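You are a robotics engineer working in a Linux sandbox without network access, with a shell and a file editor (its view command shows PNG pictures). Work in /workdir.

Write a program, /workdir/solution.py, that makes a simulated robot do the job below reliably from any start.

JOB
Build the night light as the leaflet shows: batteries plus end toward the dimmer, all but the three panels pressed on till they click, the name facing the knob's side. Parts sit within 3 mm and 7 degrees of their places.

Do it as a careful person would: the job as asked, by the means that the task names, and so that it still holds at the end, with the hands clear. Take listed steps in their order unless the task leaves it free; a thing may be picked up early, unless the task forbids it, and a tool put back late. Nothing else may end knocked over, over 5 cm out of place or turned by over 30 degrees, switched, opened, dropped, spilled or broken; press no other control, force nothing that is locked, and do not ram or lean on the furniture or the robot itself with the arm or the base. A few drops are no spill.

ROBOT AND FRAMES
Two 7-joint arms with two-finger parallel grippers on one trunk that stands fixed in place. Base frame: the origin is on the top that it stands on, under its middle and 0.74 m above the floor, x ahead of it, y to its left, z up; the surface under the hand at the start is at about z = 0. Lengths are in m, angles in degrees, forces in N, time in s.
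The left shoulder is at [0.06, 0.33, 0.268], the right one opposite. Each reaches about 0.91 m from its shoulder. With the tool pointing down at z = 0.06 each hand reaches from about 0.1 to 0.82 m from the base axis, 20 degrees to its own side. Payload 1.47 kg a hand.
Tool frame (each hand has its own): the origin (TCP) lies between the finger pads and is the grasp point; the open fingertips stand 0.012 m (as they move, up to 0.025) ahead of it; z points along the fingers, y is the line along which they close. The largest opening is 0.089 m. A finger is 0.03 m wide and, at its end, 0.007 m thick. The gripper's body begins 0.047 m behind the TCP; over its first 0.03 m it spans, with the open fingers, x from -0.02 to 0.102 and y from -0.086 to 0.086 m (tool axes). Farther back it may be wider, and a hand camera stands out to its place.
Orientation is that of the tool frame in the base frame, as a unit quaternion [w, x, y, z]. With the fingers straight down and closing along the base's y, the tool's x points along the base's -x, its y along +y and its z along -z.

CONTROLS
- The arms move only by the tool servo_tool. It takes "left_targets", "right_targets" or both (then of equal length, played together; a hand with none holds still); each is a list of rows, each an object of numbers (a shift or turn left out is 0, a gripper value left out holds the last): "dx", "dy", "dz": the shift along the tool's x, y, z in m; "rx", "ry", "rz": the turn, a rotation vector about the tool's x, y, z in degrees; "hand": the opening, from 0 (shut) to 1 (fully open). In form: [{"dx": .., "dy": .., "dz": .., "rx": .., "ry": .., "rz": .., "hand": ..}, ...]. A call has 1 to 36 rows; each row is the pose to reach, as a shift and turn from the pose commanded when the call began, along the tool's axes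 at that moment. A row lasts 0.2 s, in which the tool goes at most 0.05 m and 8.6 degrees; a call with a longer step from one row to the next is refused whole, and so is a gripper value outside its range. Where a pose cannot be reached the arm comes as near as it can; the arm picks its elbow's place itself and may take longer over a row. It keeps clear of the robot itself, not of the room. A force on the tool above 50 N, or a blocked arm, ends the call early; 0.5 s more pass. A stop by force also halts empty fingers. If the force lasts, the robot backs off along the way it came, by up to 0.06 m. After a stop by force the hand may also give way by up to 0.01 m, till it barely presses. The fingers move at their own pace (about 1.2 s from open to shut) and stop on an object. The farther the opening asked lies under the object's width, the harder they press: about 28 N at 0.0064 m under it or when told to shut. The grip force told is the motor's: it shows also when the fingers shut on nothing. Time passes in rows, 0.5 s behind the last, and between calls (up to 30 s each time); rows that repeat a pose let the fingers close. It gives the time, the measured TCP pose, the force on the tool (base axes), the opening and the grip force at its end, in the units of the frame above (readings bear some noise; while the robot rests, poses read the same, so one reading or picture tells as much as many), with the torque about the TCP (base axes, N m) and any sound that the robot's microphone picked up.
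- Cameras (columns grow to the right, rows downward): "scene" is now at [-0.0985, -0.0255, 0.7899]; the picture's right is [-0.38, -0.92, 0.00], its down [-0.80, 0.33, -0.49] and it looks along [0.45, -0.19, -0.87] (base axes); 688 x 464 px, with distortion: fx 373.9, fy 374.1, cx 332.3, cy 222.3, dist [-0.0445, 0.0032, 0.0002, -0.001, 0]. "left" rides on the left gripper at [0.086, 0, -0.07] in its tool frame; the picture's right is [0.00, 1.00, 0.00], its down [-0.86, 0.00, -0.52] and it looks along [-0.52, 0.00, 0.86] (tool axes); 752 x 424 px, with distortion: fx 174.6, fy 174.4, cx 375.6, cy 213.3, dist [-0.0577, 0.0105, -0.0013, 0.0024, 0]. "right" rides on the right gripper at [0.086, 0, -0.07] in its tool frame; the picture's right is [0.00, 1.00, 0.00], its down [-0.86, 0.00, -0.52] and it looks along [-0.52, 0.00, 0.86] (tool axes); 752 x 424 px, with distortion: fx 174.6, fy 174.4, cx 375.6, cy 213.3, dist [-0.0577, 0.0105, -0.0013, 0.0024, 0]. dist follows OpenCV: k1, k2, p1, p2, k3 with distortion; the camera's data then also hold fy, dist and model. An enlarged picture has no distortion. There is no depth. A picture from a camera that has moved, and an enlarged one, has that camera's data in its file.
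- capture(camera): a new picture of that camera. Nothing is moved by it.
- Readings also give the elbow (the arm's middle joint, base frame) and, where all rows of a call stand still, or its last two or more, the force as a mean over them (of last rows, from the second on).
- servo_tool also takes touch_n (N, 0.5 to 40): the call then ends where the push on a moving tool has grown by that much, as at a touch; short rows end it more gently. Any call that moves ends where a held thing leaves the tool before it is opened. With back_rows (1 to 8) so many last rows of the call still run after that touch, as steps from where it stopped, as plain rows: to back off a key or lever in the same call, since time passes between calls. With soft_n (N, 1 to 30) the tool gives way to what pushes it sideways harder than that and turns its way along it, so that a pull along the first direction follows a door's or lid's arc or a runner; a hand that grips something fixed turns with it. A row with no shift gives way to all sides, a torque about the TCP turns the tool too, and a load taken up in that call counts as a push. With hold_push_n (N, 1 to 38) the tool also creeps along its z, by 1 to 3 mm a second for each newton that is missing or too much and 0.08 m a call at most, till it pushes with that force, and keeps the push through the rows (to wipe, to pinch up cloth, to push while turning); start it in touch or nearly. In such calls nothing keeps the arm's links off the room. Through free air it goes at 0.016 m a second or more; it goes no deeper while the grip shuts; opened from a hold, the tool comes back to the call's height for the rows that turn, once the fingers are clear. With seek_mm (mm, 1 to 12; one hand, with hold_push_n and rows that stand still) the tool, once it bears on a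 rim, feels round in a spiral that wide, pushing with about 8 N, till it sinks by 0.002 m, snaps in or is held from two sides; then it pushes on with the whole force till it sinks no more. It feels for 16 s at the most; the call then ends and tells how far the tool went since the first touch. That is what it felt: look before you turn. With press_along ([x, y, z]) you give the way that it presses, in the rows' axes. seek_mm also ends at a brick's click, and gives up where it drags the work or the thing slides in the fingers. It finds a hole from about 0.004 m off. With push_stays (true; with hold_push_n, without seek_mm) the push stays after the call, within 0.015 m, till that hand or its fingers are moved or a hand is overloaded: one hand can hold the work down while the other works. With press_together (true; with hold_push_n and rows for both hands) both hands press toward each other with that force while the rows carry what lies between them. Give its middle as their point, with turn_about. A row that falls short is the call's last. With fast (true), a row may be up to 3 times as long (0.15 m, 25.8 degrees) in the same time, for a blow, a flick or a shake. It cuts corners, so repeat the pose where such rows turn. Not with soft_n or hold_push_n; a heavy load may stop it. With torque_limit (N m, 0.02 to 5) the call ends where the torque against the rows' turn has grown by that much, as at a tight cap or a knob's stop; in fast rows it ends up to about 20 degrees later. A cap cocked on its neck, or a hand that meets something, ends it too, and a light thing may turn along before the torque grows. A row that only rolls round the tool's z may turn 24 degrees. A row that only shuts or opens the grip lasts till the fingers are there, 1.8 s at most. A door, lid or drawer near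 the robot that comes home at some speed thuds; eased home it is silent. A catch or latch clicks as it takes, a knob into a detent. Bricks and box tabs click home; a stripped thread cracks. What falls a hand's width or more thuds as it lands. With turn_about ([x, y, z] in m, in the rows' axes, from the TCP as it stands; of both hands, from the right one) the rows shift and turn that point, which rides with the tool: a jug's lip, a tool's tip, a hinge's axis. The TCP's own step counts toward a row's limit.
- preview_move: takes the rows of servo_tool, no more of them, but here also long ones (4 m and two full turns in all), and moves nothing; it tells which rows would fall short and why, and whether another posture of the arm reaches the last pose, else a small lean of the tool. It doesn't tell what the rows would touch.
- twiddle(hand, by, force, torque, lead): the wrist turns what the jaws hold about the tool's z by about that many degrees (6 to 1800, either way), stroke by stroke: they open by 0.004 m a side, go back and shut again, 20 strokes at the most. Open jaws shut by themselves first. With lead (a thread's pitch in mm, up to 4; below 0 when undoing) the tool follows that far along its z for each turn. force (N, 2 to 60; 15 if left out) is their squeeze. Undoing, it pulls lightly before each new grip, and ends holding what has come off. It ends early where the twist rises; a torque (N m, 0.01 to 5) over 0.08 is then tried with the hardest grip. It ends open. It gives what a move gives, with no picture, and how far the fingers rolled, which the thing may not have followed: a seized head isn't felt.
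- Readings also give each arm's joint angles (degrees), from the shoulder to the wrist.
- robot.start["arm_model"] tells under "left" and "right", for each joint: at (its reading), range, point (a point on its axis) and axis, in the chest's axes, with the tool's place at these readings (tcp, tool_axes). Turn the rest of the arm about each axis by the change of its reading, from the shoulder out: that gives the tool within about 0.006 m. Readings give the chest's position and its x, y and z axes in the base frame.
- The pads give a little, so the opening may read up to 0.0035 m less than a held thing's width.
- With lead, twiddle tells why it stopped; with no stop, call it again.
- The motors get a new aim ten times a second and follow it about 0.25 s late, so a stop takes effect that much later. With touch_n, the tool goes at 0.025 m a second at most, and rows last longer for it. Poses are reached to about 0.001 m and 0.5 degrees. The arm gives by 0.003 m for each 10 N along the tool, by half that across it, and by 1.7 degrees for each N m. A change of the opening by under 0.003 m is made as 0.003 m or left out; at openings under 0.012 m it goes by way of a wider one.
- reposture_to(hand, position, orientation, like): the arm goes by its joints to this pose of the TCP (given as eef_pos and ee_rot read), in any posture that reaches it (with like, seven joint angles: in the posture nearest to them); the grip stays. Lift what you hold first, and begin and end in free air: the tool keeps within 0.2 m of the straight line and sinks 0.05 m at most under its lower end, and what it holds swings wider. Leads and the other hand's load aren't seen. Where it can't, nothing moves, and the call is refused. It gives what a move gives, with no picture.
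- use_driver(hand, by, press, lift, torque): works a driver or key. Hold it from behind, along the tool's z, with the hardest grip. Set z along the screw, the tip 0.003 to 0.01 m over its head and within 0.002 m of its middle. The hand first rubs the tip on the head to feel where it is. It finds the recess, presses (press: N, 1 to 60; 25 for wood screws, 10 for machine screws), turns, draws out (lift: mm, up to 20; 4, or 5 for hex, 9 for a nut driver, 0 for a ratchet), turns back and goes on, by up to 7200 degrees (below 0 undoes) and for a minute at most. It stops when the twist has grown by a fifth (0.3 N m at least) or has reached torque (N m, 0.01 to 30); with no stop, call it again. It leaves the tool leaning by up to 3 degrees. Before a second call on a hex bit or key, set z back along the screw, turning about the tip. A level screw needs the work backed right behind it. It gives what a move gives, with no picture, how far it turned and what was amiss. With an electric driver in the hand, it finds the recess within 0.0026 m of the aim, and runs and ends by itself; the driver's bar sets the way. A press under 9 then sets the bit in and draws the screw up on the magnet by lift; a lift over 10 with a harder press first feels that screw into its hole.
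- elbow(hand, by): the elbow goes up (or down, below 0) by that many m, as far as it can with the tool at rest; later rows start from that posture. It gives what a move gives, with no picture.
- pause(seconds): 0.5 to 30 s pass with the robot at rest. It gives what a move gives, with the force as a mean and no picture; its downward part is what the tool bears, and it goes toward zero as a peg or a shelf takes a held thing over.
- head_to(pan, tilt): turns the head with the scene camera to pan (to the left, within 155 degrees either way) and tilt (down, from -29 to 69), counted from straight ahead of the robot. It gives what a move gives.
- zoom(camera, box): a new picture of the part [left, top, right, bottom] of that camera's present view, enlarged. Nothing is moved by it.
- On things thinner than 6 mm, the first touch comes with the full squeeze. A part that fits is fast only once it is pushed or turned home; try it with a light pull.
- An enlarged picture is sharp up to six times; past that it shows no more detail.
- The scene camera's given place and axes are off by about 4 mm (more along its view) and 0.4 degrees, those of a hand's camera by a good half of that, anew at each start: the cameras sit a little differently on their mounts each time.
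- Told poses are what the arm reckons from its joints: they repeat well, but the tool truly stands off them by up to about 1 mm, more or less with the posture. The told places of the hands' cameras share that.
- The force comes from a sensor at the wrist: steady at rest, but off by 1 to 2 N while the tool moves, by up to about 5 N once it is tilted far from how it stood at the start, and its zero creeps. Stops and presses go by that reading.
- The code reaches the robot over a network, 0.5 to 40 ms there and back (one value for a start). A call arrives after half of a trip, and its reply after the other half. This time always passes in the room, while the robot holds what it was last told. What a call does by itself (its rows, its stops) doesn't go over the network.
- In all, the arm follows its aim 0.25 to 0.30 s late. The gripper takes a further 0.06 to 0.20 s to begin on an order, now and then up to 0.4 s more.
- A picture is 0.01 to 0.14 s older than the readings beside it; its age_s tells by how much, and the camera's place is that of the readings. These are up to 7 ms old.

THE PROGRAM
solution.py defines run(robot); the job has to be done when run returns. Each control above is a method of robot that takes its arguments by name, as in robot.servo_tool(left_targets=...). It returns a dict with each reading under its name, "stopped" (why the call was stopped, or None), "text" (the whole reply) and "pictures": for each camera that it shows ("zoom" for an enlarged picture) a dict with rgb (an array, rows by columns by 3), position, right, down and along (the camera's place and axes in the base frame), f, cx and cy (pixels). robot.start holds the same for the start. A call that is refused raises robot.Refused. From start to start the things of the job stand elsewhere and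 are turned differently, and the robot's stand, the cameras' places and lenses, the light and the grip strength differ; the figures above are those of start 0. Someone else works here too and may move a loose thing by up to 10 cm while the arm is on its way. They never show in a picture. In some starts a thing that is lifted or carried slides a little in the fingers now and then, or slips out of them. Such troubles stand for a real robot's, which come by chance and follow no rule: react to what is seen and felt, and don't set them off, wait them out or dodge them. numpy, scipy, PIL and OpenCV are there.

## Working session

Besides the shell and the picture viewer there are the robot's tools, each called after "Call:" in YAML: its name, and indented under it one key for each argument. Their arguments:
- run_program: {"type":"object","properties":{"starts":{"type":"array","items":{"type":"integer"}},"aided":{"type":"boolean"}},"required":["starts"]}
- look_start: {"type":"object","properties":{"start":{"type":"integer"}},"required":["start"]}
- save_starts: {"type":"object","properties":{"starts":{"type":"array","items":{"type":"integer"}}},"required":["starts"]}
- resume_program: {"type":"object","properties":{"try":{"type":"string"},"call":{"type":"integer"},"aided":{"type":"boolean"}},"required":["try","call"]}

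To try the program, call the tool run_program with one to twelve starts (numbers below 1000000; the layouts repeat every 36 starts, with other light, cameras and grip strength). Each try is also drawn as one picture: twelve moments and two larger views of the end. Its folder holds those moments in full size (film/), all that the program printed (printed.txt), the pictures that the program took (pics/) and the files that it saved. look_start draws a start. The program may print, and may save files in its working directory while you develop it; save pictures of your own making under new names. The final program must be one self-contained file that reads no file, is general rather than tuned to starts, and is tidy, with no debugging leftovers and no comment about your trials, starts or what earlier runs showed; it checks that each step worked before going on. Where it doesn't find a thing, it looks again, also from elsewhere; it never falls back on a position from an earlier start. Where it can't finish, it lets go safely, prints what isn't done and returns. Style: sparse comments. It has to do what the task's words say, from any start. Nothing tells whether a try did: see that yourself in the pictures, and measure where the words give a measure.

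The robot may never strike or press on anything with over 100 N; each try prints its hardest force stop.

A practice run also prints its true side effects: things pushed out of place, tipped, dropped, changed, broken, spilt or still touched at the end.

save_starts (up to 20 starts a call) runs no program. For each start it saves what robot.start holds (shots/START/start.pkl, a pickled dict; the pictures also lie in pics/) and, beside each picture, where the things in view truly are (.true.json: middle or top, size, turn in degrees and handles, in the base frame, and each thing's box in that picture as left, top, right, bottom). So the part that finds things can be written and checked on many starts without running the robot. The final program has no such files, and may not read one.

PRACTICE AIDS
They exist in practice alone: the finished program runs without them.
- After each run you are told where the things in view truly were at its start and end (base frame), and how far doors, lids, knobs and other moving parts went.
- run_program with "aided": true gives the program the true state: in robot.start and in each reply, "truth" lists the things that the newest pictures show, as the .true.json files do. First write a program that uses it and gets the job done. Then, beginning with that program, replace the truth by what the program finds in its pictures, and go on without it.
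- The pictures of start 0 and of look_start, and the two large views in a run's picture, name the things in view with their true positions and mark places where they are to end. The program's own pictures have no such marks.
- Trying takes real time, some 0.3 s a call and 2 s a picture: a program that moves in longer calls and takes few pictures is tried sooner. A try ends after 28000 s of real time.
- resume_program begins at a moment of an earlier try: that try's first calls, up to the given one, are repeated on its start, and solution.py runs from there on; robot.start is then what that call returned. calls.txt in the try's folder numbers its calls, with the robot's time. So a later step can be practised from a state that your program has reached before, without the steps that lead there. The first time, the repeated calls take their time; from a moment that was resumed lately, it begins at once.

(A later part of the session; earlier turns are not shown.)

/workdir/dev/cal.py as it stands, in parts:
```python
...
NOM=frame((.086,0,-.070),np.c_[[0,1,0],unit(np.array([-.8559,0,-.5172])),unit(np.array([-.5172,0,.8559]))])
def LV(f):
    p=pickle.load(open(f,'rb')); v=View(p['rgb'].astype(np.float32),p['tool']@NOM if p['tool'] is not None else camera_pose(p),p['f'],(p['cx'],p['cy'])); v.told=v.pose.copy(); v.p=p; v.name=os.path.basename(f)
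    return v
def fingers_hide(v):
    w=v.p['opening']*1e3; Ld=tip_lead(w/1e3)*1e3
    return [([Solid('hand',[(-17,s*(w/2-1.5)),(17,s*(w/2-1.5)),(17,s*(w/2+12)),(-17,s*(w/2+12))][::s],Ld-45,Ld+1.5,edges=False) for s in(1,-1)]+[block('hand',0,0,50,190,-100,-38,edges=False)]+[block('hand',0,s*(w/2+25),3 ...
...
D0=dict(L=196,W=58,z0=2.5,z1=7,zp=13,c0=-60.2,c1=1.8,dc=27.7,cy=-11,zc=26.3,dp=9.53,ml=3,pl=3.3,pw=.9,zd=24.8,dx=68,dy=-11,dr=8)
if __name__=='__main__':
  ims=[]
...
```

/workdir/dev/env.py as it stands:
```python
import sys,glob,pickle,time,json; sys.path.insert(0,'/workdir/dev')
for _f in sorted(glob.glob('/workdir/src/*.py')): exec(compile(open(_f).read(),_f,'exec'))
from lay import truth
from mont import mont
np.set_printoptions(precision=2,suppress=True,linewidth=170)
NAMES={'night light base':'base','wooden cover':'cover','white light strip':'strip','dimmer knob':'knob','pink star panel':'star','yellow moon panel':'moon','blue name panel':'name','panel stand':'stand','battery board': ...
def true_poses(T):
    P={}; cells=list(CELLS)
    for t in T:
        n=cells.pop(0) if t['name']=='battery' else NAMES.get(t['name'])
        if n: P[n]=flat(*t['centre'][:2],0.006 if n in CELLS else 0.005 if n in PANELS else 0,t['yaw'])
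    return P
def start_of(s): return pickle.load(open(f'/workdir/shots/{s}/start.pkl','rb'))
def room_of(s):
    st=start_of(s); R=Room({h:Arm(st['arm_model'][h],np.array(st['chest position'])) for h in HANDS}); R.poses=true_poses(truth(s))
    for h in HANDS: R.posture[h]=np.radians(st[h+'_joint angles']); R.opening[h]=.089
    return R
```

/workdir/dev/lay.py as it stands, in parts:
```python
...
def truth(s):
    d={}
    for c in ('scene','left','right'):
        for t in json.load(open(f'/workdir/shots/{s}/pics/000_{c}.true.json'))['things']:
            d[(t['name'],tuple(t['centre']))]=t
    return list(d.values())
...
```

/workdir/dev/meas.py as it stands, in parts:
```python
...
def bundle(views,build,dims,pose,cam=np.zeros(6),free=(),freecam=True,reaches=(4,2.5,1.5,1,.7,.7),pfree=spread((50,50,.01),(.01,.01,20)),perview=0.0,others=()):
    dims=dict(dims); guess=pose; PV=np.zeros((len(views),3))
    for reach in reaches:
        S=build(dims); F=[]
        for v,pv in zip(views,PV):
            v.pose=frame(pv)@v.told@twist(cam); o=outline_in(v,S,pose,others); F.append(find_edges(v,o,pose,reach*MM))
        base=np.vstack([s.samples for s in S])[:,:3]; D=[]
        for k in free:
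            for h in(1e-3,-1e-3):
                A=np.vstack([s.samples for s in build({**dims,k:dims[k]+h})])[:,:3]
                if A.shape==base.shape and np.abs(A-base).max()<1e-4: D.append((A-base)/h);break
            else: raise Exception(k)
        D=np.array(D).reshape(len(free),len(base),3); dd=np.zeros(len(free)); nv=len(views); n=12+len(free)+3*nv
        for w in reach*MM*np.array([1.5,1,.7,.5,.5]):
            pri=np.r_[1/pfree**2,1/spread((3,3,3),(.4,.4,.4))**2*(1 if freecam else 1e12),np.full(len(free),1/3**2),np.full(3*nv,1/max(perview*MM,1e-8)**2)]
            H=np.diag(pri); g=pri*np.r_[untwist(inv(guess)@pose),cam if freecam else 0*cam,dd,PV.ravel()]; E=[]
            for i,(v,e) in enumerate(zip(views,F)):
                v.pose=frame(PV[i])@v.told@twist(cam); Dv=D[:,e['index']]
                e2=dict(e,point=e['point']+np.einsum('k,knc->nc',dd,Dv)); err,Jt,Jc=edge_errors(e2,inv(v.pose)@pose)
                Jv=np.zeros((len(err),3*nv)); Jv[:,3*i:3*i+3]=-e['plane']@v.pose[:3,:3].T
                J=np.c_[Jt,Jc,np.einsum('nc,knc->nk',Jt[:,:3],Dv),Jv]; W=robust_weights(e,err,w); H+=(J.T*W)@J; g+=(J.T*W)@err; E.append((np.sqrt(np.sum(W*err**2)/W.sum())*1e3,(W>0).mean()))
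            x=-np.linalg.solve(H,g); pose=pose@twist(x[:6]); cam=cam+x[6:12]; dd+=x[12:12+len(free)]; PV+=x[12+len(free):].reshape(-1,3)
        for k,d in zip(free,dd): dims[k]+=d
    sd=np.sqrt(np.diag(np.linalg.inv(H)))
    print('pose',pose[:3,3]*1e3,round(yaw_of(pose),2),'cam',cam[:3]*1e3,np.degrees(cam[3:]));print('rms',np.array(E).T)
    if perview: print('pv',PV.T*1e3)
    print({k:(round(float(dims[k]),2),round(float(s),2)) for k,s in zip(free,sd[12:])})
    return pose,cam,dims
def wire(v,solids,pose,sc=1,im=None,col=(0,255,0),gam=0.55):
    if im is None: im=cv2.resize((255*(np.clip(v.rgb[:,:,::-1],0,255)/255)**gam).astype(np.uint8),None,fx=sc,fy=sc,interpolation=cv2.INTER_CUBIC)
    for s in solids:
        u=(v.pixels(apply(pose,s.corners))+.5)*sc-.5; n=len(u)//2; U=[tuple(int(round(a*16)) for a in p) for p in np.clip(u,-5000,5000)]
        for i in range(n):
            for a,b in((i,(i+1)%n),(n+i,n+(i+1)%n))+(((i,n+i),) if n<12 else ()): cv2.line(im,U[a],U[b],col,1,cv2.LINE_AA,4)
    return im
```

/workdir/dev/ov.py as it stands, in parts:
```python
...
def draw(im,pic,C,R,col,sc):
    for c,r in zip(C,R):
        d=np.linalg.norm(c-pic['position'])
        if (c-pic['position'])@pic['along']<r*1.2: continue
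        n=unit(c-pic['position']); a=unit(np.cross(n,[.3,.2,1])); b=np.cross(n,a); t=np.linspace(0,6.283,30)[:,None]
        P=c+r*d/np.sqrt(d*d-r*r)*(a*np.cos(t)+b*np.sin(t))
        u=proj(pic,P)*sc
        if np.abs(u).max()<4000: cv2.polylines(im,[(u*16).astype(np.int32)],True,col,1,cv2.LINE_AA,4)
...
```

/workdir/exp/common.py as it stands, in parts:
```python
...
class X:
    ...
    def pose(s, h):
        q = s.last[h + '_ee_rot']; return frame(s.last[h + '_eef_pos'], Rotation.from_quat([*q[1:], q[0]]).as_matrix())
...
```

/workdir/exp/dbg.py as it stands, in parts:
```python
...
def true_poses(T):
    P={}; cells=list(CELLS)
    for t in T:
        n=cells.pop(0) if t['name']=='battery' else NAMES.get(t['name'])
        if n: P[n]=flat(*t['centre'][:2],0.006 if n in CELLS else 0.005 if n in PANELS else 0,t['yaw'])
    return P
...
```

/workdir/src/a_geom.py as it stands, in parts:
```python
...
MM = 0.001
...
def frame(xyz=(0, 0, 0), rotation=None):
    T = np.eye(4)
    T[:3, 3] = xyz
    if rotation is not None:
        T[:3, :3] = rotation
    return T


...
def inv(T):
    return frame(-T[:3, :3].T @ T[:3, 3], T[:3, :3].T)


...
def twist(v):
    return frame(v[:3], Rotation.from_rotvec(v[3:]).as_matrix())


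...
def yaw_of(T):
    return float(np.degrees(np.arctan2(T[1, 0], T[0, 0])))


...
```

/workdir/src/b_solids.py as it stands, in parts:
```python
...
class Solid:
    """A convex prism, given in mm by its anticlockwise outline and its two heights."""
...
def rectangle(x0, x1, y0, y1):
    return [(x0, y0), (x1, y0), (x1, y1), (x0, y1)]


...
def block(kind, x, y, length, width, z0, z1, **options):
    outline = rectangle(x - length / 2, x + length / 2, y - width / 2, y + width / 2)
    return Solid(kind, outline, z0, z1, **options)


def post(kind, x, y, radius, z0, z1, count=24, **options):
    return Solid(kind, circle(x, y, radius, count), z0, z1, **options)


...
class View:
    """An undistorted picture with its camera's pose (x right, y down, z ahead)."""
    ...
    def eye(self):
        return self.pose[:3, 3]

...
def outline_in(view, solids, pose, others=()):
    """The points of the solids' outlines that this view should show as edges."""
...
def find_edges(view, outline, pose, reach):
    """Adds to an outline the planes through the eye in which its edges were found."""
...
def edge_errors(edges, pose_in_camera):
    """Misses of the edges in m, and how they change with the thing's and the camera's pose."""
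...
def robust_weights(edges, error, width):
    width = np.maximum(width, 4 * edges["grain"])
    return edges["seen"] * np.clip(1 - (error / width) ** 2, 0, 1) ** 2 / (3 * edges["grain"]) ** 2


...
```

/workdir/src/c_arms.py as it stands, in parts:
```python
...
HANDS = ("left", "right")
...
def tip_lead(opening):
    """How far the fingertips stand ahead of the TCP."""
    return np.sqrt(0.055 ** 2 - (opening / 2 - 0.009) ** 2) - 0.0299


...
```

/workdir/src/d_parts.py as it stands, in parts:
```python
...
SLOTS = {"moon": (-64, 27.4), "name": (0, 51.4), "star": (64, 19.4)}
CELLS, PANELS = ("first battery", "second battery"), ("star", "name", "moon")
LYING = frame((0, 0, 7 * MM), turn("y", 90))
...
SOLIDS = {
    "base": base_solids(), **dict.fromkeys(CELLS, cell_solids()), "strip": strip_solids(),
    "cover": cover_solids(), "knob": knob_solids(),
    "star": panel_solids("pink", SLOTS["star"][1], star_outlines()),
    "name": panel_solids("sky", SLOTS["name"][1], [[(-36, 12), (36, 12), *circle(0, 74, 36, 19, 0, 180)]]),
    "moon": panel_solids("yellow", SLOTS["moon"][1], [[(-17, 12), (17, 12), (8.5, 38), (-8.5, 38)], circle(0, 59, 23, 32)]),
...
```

View /workdir/pics/m.png

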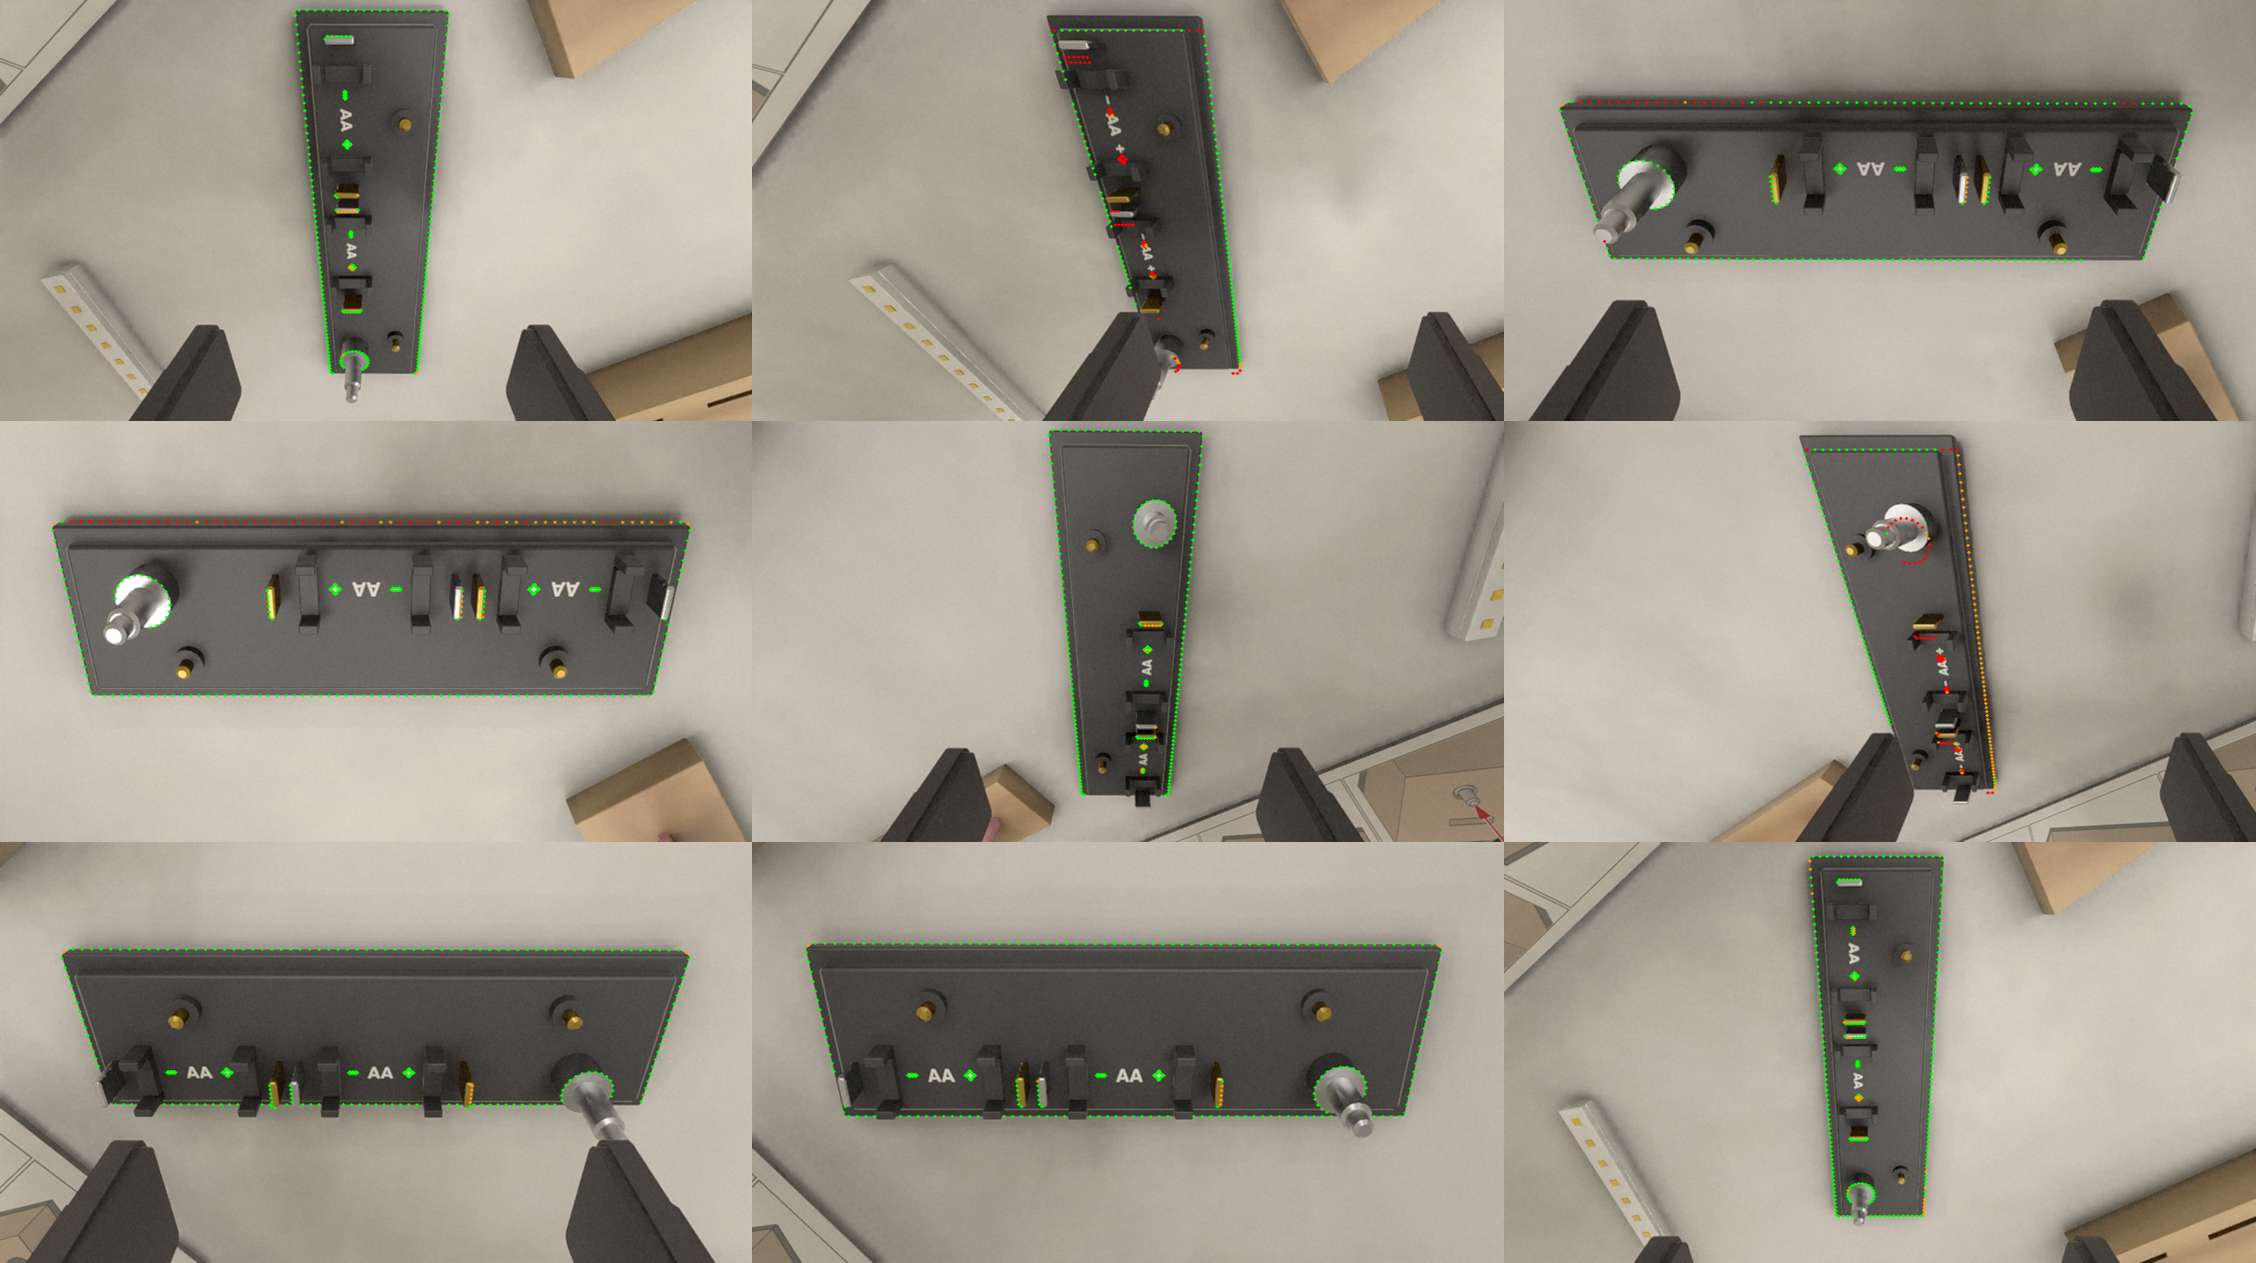

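```bash
cd /workdir/dev; cat > cal2.py <<'E'
from cal import *
D1=dict(D0,z0=3,z1=7.35,zp=13.55,zc=27.3,zd=25.45,c0=-60.1,c1=1.95,dc=27.72,dr=8.08)
CAM={}
for s in (5,8,14):
    B=pickle.load(open(f'../runs/014_start{s}/truth.pkl','rb'))['base']
    for h in HANDS:
        V=[LV(f) for f in sorted(glob.glob(f'../runs/014_start{s}/b_{h}_*.pkl'))]
        for v in V: v.hiders=fingers_hide(v)
        print('==',s,h,len(V),'truth',B[:3,3]*1e3,yaw_of(B))
        P,cam,d=bundle(V,base_build,D1,B,free=[],perview=.25,reaches=(12,8,5,3,2,1.2,.8,.8)); CAM[s,h]=cam
pickle.dump(CAM,open('cam.pkl','wb'))
E
python3 cal2.py | grep -v '^ \[\|^pv\|^{'; cat > t2.py <<'E'
from cal import *
CAM=pickle.load(open('cam.pkl','rb')); ims=[]
for w in (20,89):
    v=LV(f'../runs/014_start8/f_right_{w}.pkl'); v.pose=NOM@twist(CAM[8,'right']); w=v.p['opening']*1e3; Ld=tip_lead(w/1e3)*1e3
    S=[Solid('hand',[(-15,s*(w/2)),(15,s*(w/2)),(15,s*(w/2+7)),(-15,s*(w/2+7))][::s],Ld-38,Ld) for s in(1,)]
    ims.append(wire(v,S,np.eye(4),sc=2.4,gam=.45))
cv2.imwrite('../pics/m.png',np.vstack(ims))
E
python3 t2.py
```

```text
== 5 left 10 truth [348.  13.   0.] 145.0
pose [348.08  13.66   0.  ] 144.98 cam [1.42 2.51 4.34] [ 0.03  0.1  -0.06]
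rms [[0.12 0.13 0.12 0.08 0.11 0.12 0.09 0.08 0.14 0.11]
== 5 right 10 truth [348.  13.   0.] 145.0
pose [348.6   12.85   0.  ] 144.87 cam [1.48 1.99 2.36] [ 0.16  0.1  -0.05]
rms [[0.14 0.16 0.1  0.08 0.14 0.11 0.08 0.09 0.13 0.14]
== 8 left 10 truth [369. -90.   0.] 10.999999999999998
pose [369.51 -90.41  -0.  ] 11.12 cam [ 0.06 -0.4  -1.08] [-0.04  0.01  0.34]
rms [[0.15 0.15 0.08 0.08 0.14 0.16 0.1  0.09 0.16 0.14]
== 8 right 10 truth [369. -90.   0.] 10.999999999999998
pose [369.1  -90.01  -0.  ] 11.19 cam [ 0.65  1.13 -0.47] [-0.15 -0.21 -0.13]
rms [[0.11 0.16 0.08 0.07 0.1  0.11 0.11 0.07 0.1  0.09]
== 14 left 6 truth [314. -37.   0.] -4.0
pose [314.02 -37.29  -0.  ] -4.04 cam [ 2.23  0.91 -3.97] [0.27 0.05 0.09]
rms [[0.09 0.16 0.07 0.09 0.09 0.09]
== 14 right 9 truth [314. -37.   0.] -4.0
pose [313.14 -36.83  -0.  ] -4.42 cam [-0.36  2.11 -2.17] [ 0.12 -0.06  0.02]
rms [[0.1  0.16 0.06 0.06 0.1  0.08 0.09 0.11 0.1 ]
```

View /workdir/pics/m.png

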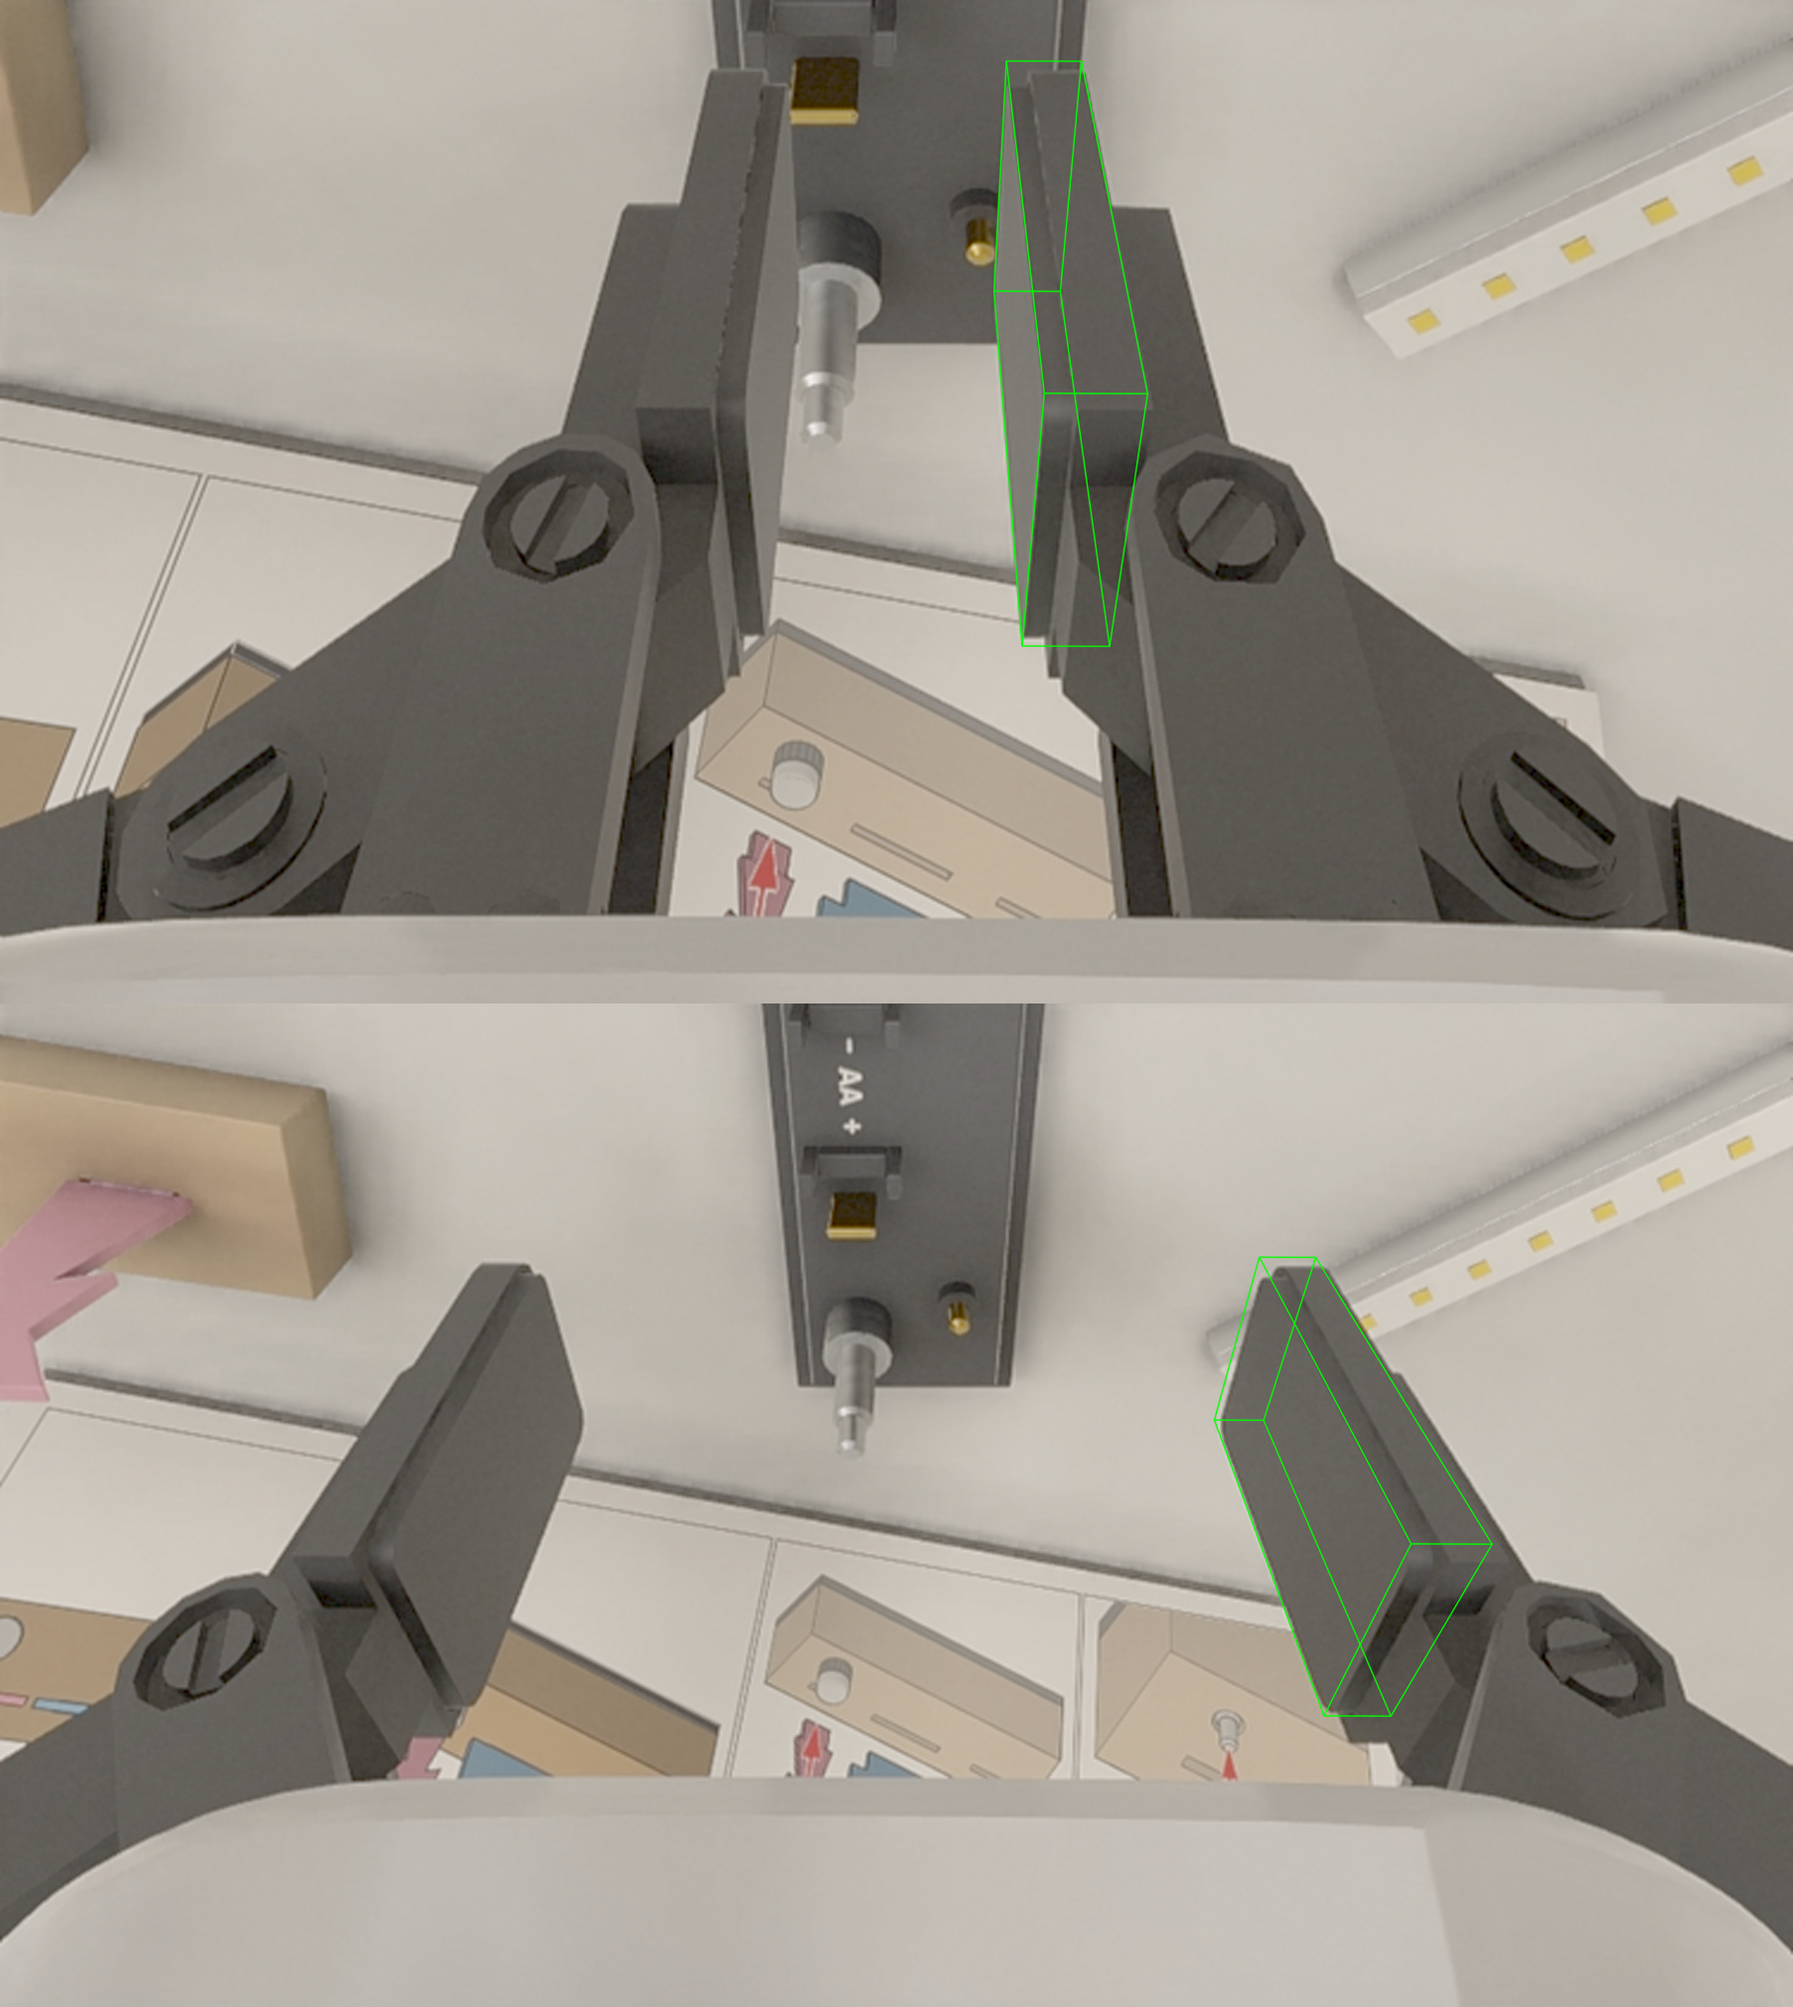

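```bash
cd /workdir/dev; cat > cal3.py <<'E'
from cal import *
CAM=pickle.load(open('cam.pkl','rb'))
def fb(d,w):
    h=w*500; Ld=tip_lead(w)*1e3; S=[]
    for s in(1,-1):
        def blk(kind,x0,x1,y0,y1,z0,z1,**k): return Solid(kind,rectangle(x0,x1,*sorted((s*(h+y0),s*(h+y1)))),Ld+z0,Ld+z1,pitch=1.5,**k)
        S+=[blk('hand',d['pf'],d['pn'],d['p0'],2.3,-36.5,d['pz']),blk('hand',-13.5,d['cn'],2.2,d['c1'],-38,d['cz']),blk('hand',-8,d['sn'],6,d['s1'],-38,d['sz']),
            blk('skip',-19,19,4,45,-80,-36,edges=False),blk('skip',-19,19,-4,5,-80,-35,edges=False)]
    return S
F0=dict(pf=-14.5,pn=14,p0=0,pz=-.7,cn=15,c1=7,cz=-.5,sn=8,s1=12,sz=-10)
def fit_dims(sets,d,free):
    d=dict(d)
    for reach in (3,2,1.2,.8,.6,.6):
        rows=[]
        for v,w in sets:
            S=fb(d,w); o=outline_in(v,S,np.eye(4)); e=find_edges(v,o,np.eye(4),reach*MM); b0=np.vstack([s.samples for s in S])[:,:3]; D=[]
            for k in free:
                for hh in (1e-3,-1e-3):
                    A=np.vstack([s.samples for s in fb({**d,k:d[k]+hh},w)])[:,:3]
                    if A.shape==b0.shape: D.append(((A-b0)/hh)[e['index']]); break
            err,Jt,_=edge_errors(e,inv(v.pose)); rows.append((e,err,np.einsum('nc,knc->nk',Jt[:,:3],np.array(D))))
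        x=np.zeros(len(free))
        for wd in reach*MM*np.array([1.5,1,.7,.5,.5]):
            H=np.eye(len(free))/2**2; g=H@(x+np.array([d[k]-F0[k] for k in free])); E=[]
            for e,err,J in rows:
                r=err+J@x; W=robust_weights(e,r,wd); H=H+(J.T*W)@J; g=g+(J.T*W)@r; E.append(np.sqrt(np.sum(W*r*r)/W.sum())*1e3)
            x-=np.linalg.solve(H,g)
        for k,a in zip(free,x): d[k]+=a
    return d,np.array(E)
if __name__=='__main__':
  free=list(F0); ALL=[]
  for (s,h),cam in CAM.items():
    sets=[]
    for n in('20','50','89','again'):
        f=f'../runs/014_start{s}/f_{h}_{n}.pkl'
        if os.path.exists(f): v=LV(f); v.pose=NOM@twist(cam); sets.append((v,v.p['opening']))
    d,E=fit_dims(sets,F0,free); print(s,h,np.array([d[k] for k in free]),E); ALL+=sets
  d,E=fit_dims(ALL,F0,free); print({k:round(float(a),2) for k,a in d.items()},E.mean())
  pickle.dump(d,open('fd.pkl','wb'))
  cv2.imwrite('../pics/m.png',np.vstack([np.hstack([draw(v,fb(d,w),np.eye(4),.6,gam=.5) for v,w in ALL[i:i+2]]) for i in(0,2,4)]))
E
python3 cal3.py
```

```text
5 left [-15.    13.04   0.24  -1.7   15.49   7.23  -2.66   7.26  14.27 -11.55] [0.14 0.15 0.14 0.13]
5 right [-14.9   12.98   0.15  -1.51  15.62   7.04  -2.71   7.61  13.97 -11.86] [0.07 0.05 0.05 0.07]
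8 left [-14.31  13.31  -0.05  -2.12  15.68   6.93  -2.92   7.6   13.88 -11.9 ] [0.11 0.08 0.07 0.07]
8 right [-14.08  13.51  -0.17  -1.97  16.01   6.87  -2.93   7.96  13.81 -11.95] [0.08 0.05 0.07 0.08]
14 left [-14.71  13.15   0.07  -1.48  15.61   7.18  -2.54   7.53  14.14 -11.47] [0.08 0.06 0.05 0.05]
14 right [-14.49  13.26  -0.05  -1.73  15.67   7.01  -2.7    7.64  13.94 -11.69] [0.1  0.09 0.07 0.06]
{'pf': -14.51, 'pn': 13.26, 'p0': -0.0, 'pz': -1.8, 'cn': 15.71, 'c1': 7.02, 'cz': -2.81, 'sn': 7.63, 's1': 13.98, 'sz': -11.77} 0.1021146050431972
```

View /workdir/pics/m.png

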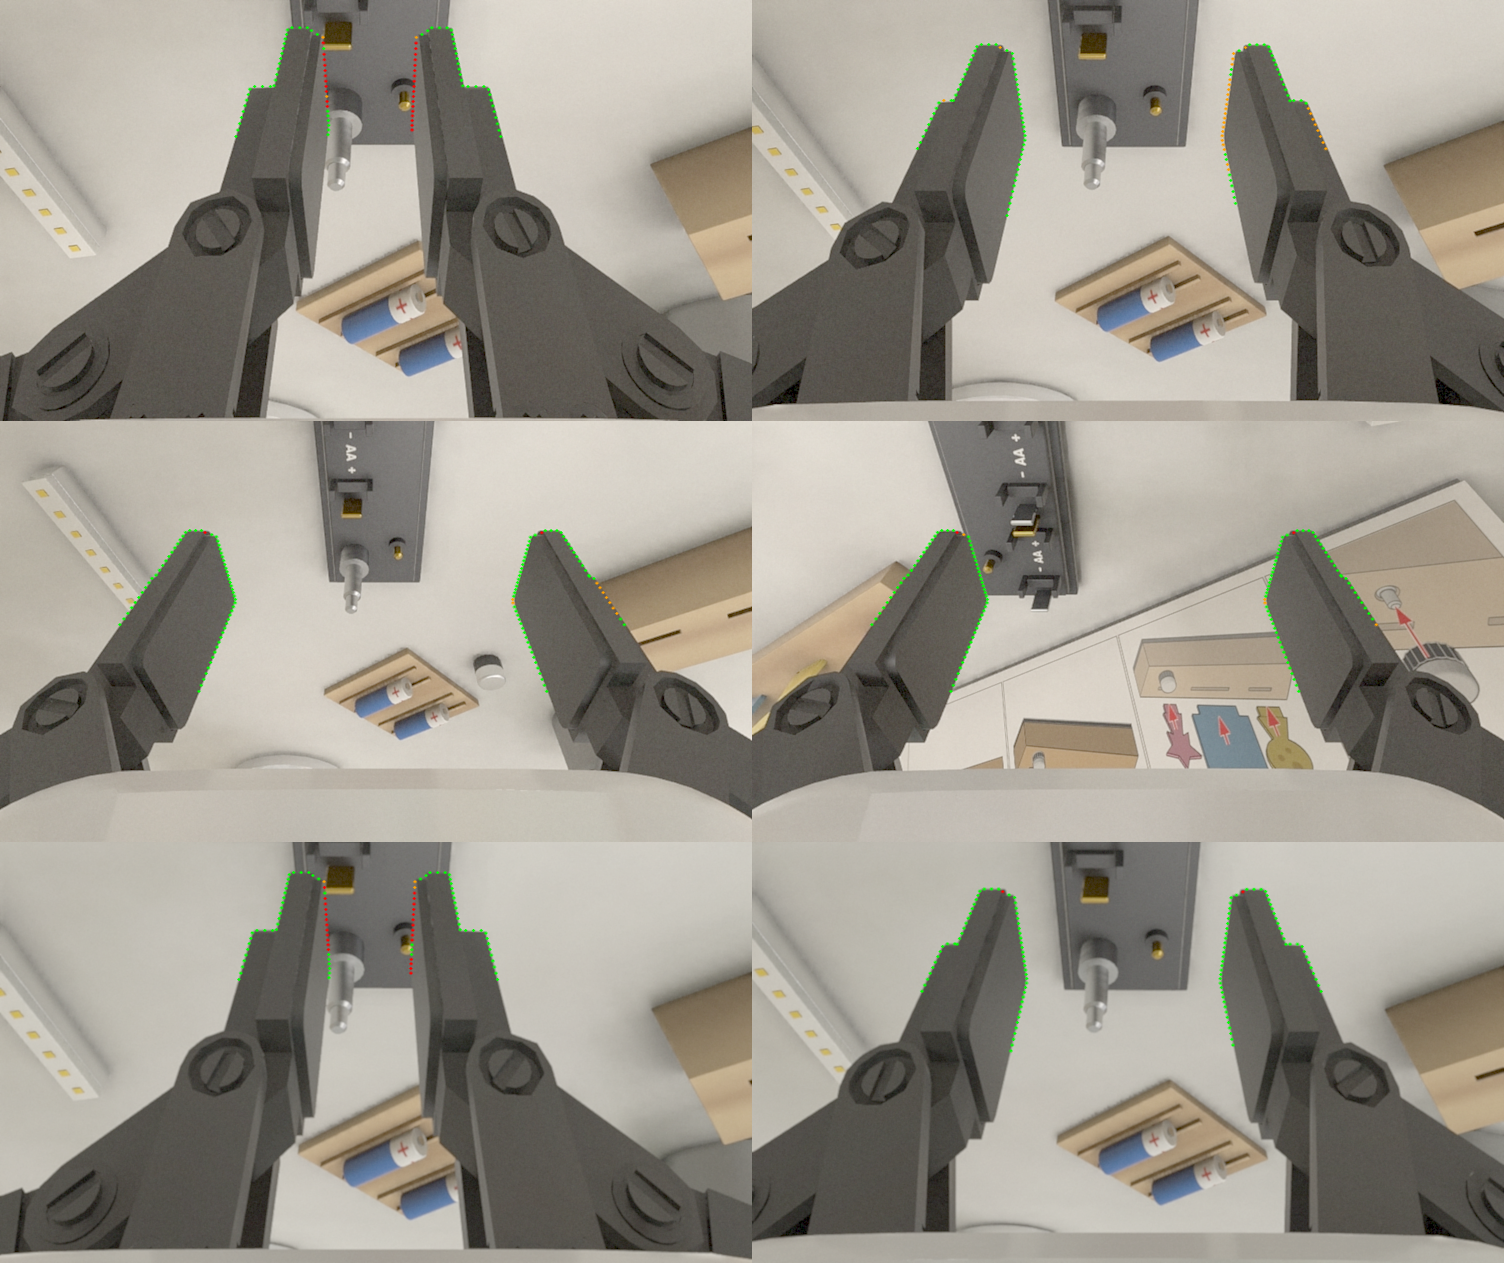

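```bash
cd /workdir/dev; cat > cal4.py <<'E'
from cal import *
from cal2 import D1
E
sed -i 's/^CAM={}/CAM={}\nif __name__=="__main__":\n exec("""/; $ s/$/""")/' cal2.py; cat > cal4.py <<'E'
from cal import *
D1=dict(D0,z0=3,z1=7.35,zp=13.55,zc=27.3,zd=25.45,c0=-60.1,c1=1.95,dc=27.72,dr=8.08)
def L6(n,r='006_start27'):
    p=pickle.load(open(f'/workdir/runs/{r}/{n}.pkl','rb')); T=frame(p['tcp'][0],p['tcp'][1])
    v=View(p['rgb'].astype(np.float32),T@NOM,p['f'],(p['cx'],p['cy'])); v.told=v.pose.copy(); v.p=dict(p,tool=T,opening=p.get('reading',{}).get(p['hand']+'_opening',.089)); v.name=n; v.hiders=fingers_hide(v); return v
TP=true_poses(truth(27))
if __name__=='__main__':
  V=[L6(f'base{i}') for i in range(11)]
  P,cam,d=bundle(V,base_build,D1,TP['base'],perview=.25,reaches=(10,6,3,2,1.2,.8,.8))
  def strip_b(d): return [block('white',0,0,d['L'],d['W'],0+d['z'],13.2+d['z'])]+[block('led',14*i,0,d['s'],d['s'],d['h']+d['z']-.3,d['h']+d['z'],pitch=1.5) for i in range(-5,6)]
  V=[L6(f'strip{i}') for i in range(4)]
  P,_,d=bundle(V,strip_b,dict(L=156,W=14,z=0,h=13.6,s=4.35),TP['strip'],cam=cam,freecam=False,free=['h','s','L','W'],perview=.2,reaches=(6,3,2,1.2,.8,.8))
  ims=[draw(v,strip_b(d),P,gam=1.3) for v in V[:3]]
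  def cell_b(d): Z=frame((0,0,d['z']*MM))@LYING; return [post("cell",0,0,d['r'],-d['a'],d['m'],32,place=Z),post("white",0,0,d['r'],d['m'],d['b'],32,place=Z)]
  V=[L6(f'bat{i}') for i in range(4)]
  for n in CELLS:
    oth=[(SOLIDS['board'],TP['board'])]
    P,_,d=bundle(V,cell_b,dict(z=0,r=7,a=24.4,m=10.25,b=24.4),TP[n],cam=cam,freecam=False,free=['z','r','m'],perview=.2,reaches=(6,3,2,1.2,.8,.8),others=oth)
  ims+=[draw(v,cell_b(d),P,others=oth) for v in V[:3]]
  def cover_b(d): return [block("wood",0,0,d['L'],d['W'],0,36,pitch=3),post("hole",d['hx'],d['hy'],d['hr'],36,36.02)]+[block("hole",x,d['sy'],l+d['sl'],d['sw'],36,36.02,pitch=1.5) for x,l in SLOTS.values()]
  V=[L6(f'cover{i}') for i in range(4)]
  P,camr,d=bundle(V,cover_b,dict(L=196,W=58,hx=68,hy=-11,hr=5.6,sy=13,sl=0,sw=5),TP['cover'],free=['hx','hy','hr','sy','sl','sw'],perview=.2,reaches=(10,6,3,2,1.2,.8,.8))
  ims+=[draw(v,cover_b(d),P) for v in V[:3]]
  pickle.dump(dict(left=cam,right=camr),open('cam27.pkl','wb'))
  cv2.imwrite('../pics/m.png',np.vstack([np.hstack(ims[i:i+3]) for i in(0,3,6)]))
E
python3 cal4.py | grep -v '^ \[\|^pv'
```

```text
numpy/_core/fromnumeric.py:3860: RuntimeWarning: Mean of empty slice.
  return _methods._mean(a, axis=axis, dtype=dtype,
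numpy/_core/_methods.py:144: RuntimeWarning: invalid value encountered in scalar divide
  ret = ret.dtype.type(ret / rcount)
Traceback (most recent call last):
  File "/workdir/dev/cal4.py", line 9, in <module>
    P,cam,d=bundle(V,base_build,D1,TP['base'],perview=.25,reaches=(10,6,3,2,1.2,.8,.8))
            ~~~~~~^^^^^^^^^^^^^^^^^^^^^^^^^^^^^^^^^^^^^^^^^^^^^^^^^^^^^^^^^^^^^^^^^^^^^
  File "/workdir/dev/meas.py", line 23, in bundle
    v.pose=frame(pv)@v.told@twist(cam); o=outline_in(v,S,pose,others); F.append(find_edges(v,o,pose,reach*MM))
                                                                                ~~~~~~~~~~^^^^^^^^^^^^^^^^^^^
  File "<string>", line 240, in find_edges
ValueError: cannot convert float NaN to integer
```

View /workdir/pics/m.png

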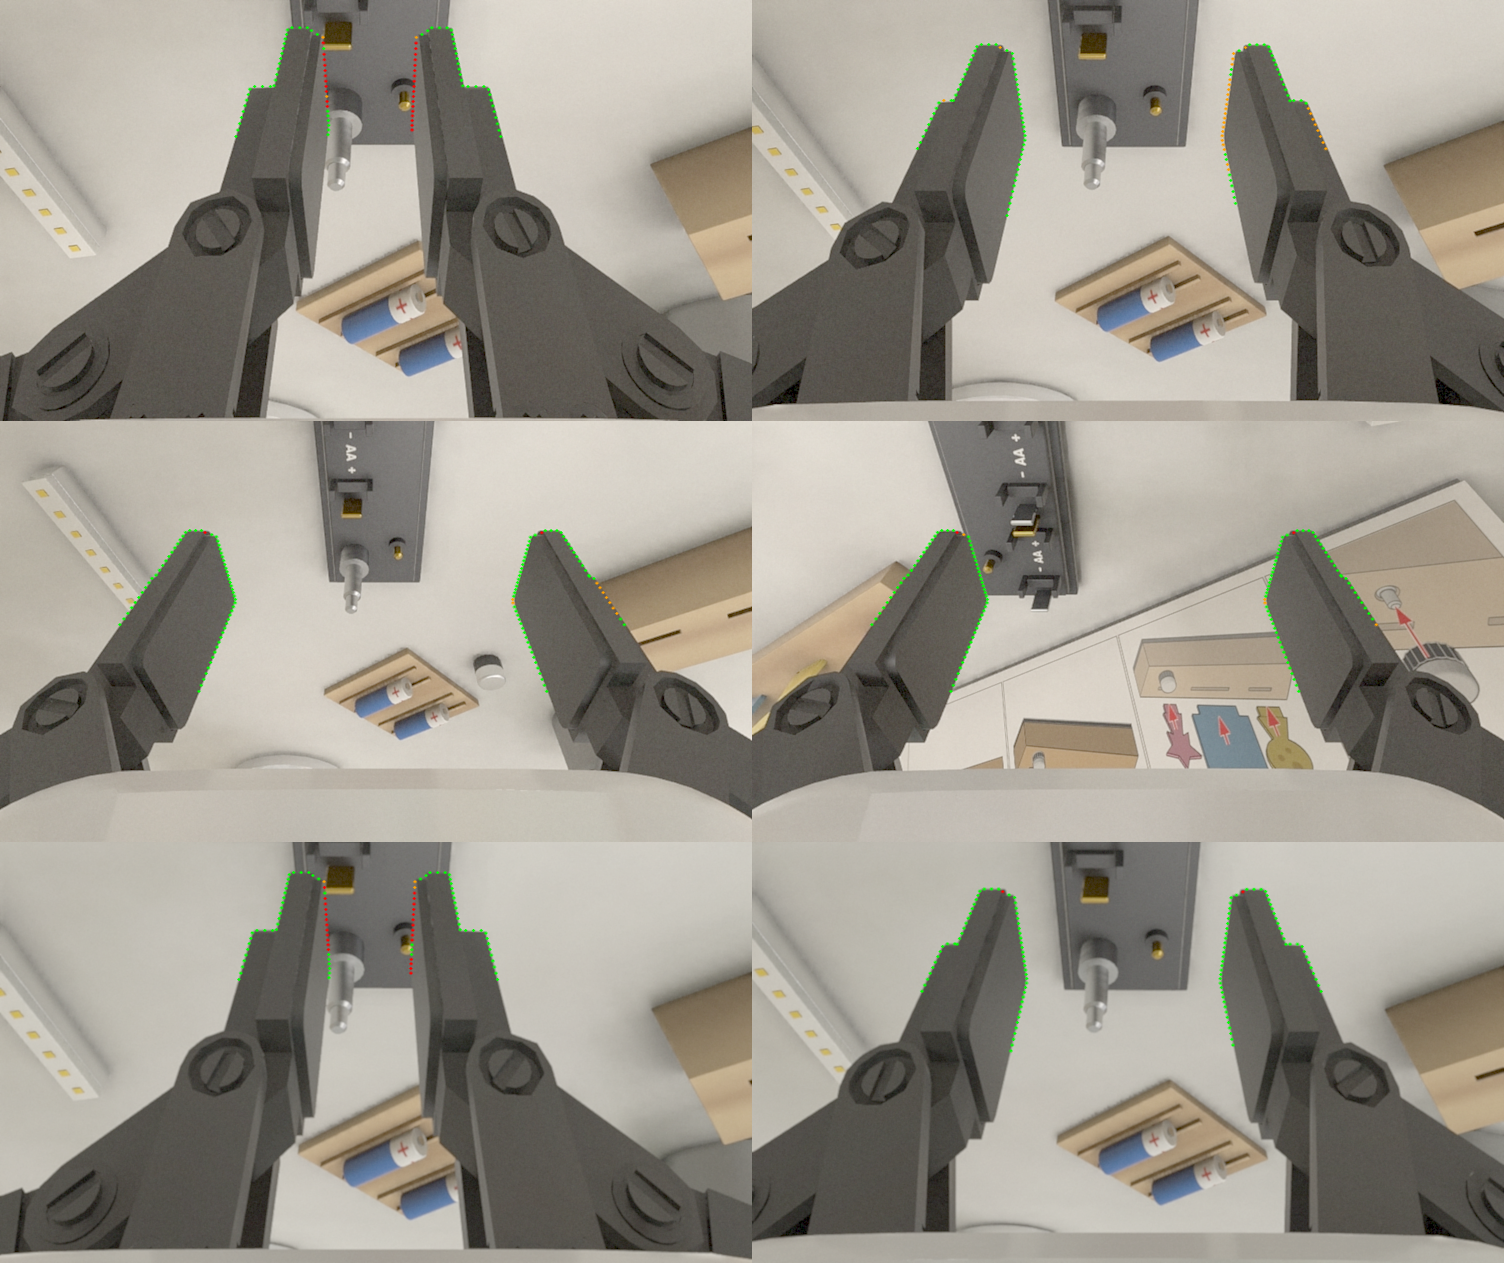

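```bash
cd /workdir/dev; sed -i "s/V=\[L6(f'base{i}') for i in range(11)\]/V=[L6(f'base{i}') for i in range(11)]; V=[v for v in V if len(outline_in(v,base_build(D1),TP['base'])['point'])>50]; print([v.name for v in V])/" cal4.py; python3 cal4.py | grep -v '^ \[\|^pv'
```

```text
['base0', 'base1', 'base2', 'base3', 'base4', 'base5', 'base6', 'base8', 'base9', 'base10']
pose [246.82 -62.23  -0.  ] 76.95 cam [ 1.63  1.45 -0.23] [ 0.02 -0.24  0.23]
rms [[0.07 0.09 0.09 0.09 0.1  0.06 0.09 0.07 0.1  0.12]
{}
pose [392.08 266.46  -0.  ] 42.32 cam [ 1.63  1.45 -0.23] [ 0.02 -0.24  0.23]
rms [[0.03 0.03 0.04 0.03]
{'h': (14.57, 0.13), 's': (4.42, 0.04), 'L': (156.0, 3.0), 'W': (14.0, 3.0)}Traceback (most recent call last):
  File "/workdir/dev/cal4.py", line 17, in <module>
    oth=[(SOLIDS['board'],TP['board'])]
                          ~~^^^^^^^^^
KeyError: 'board'
```

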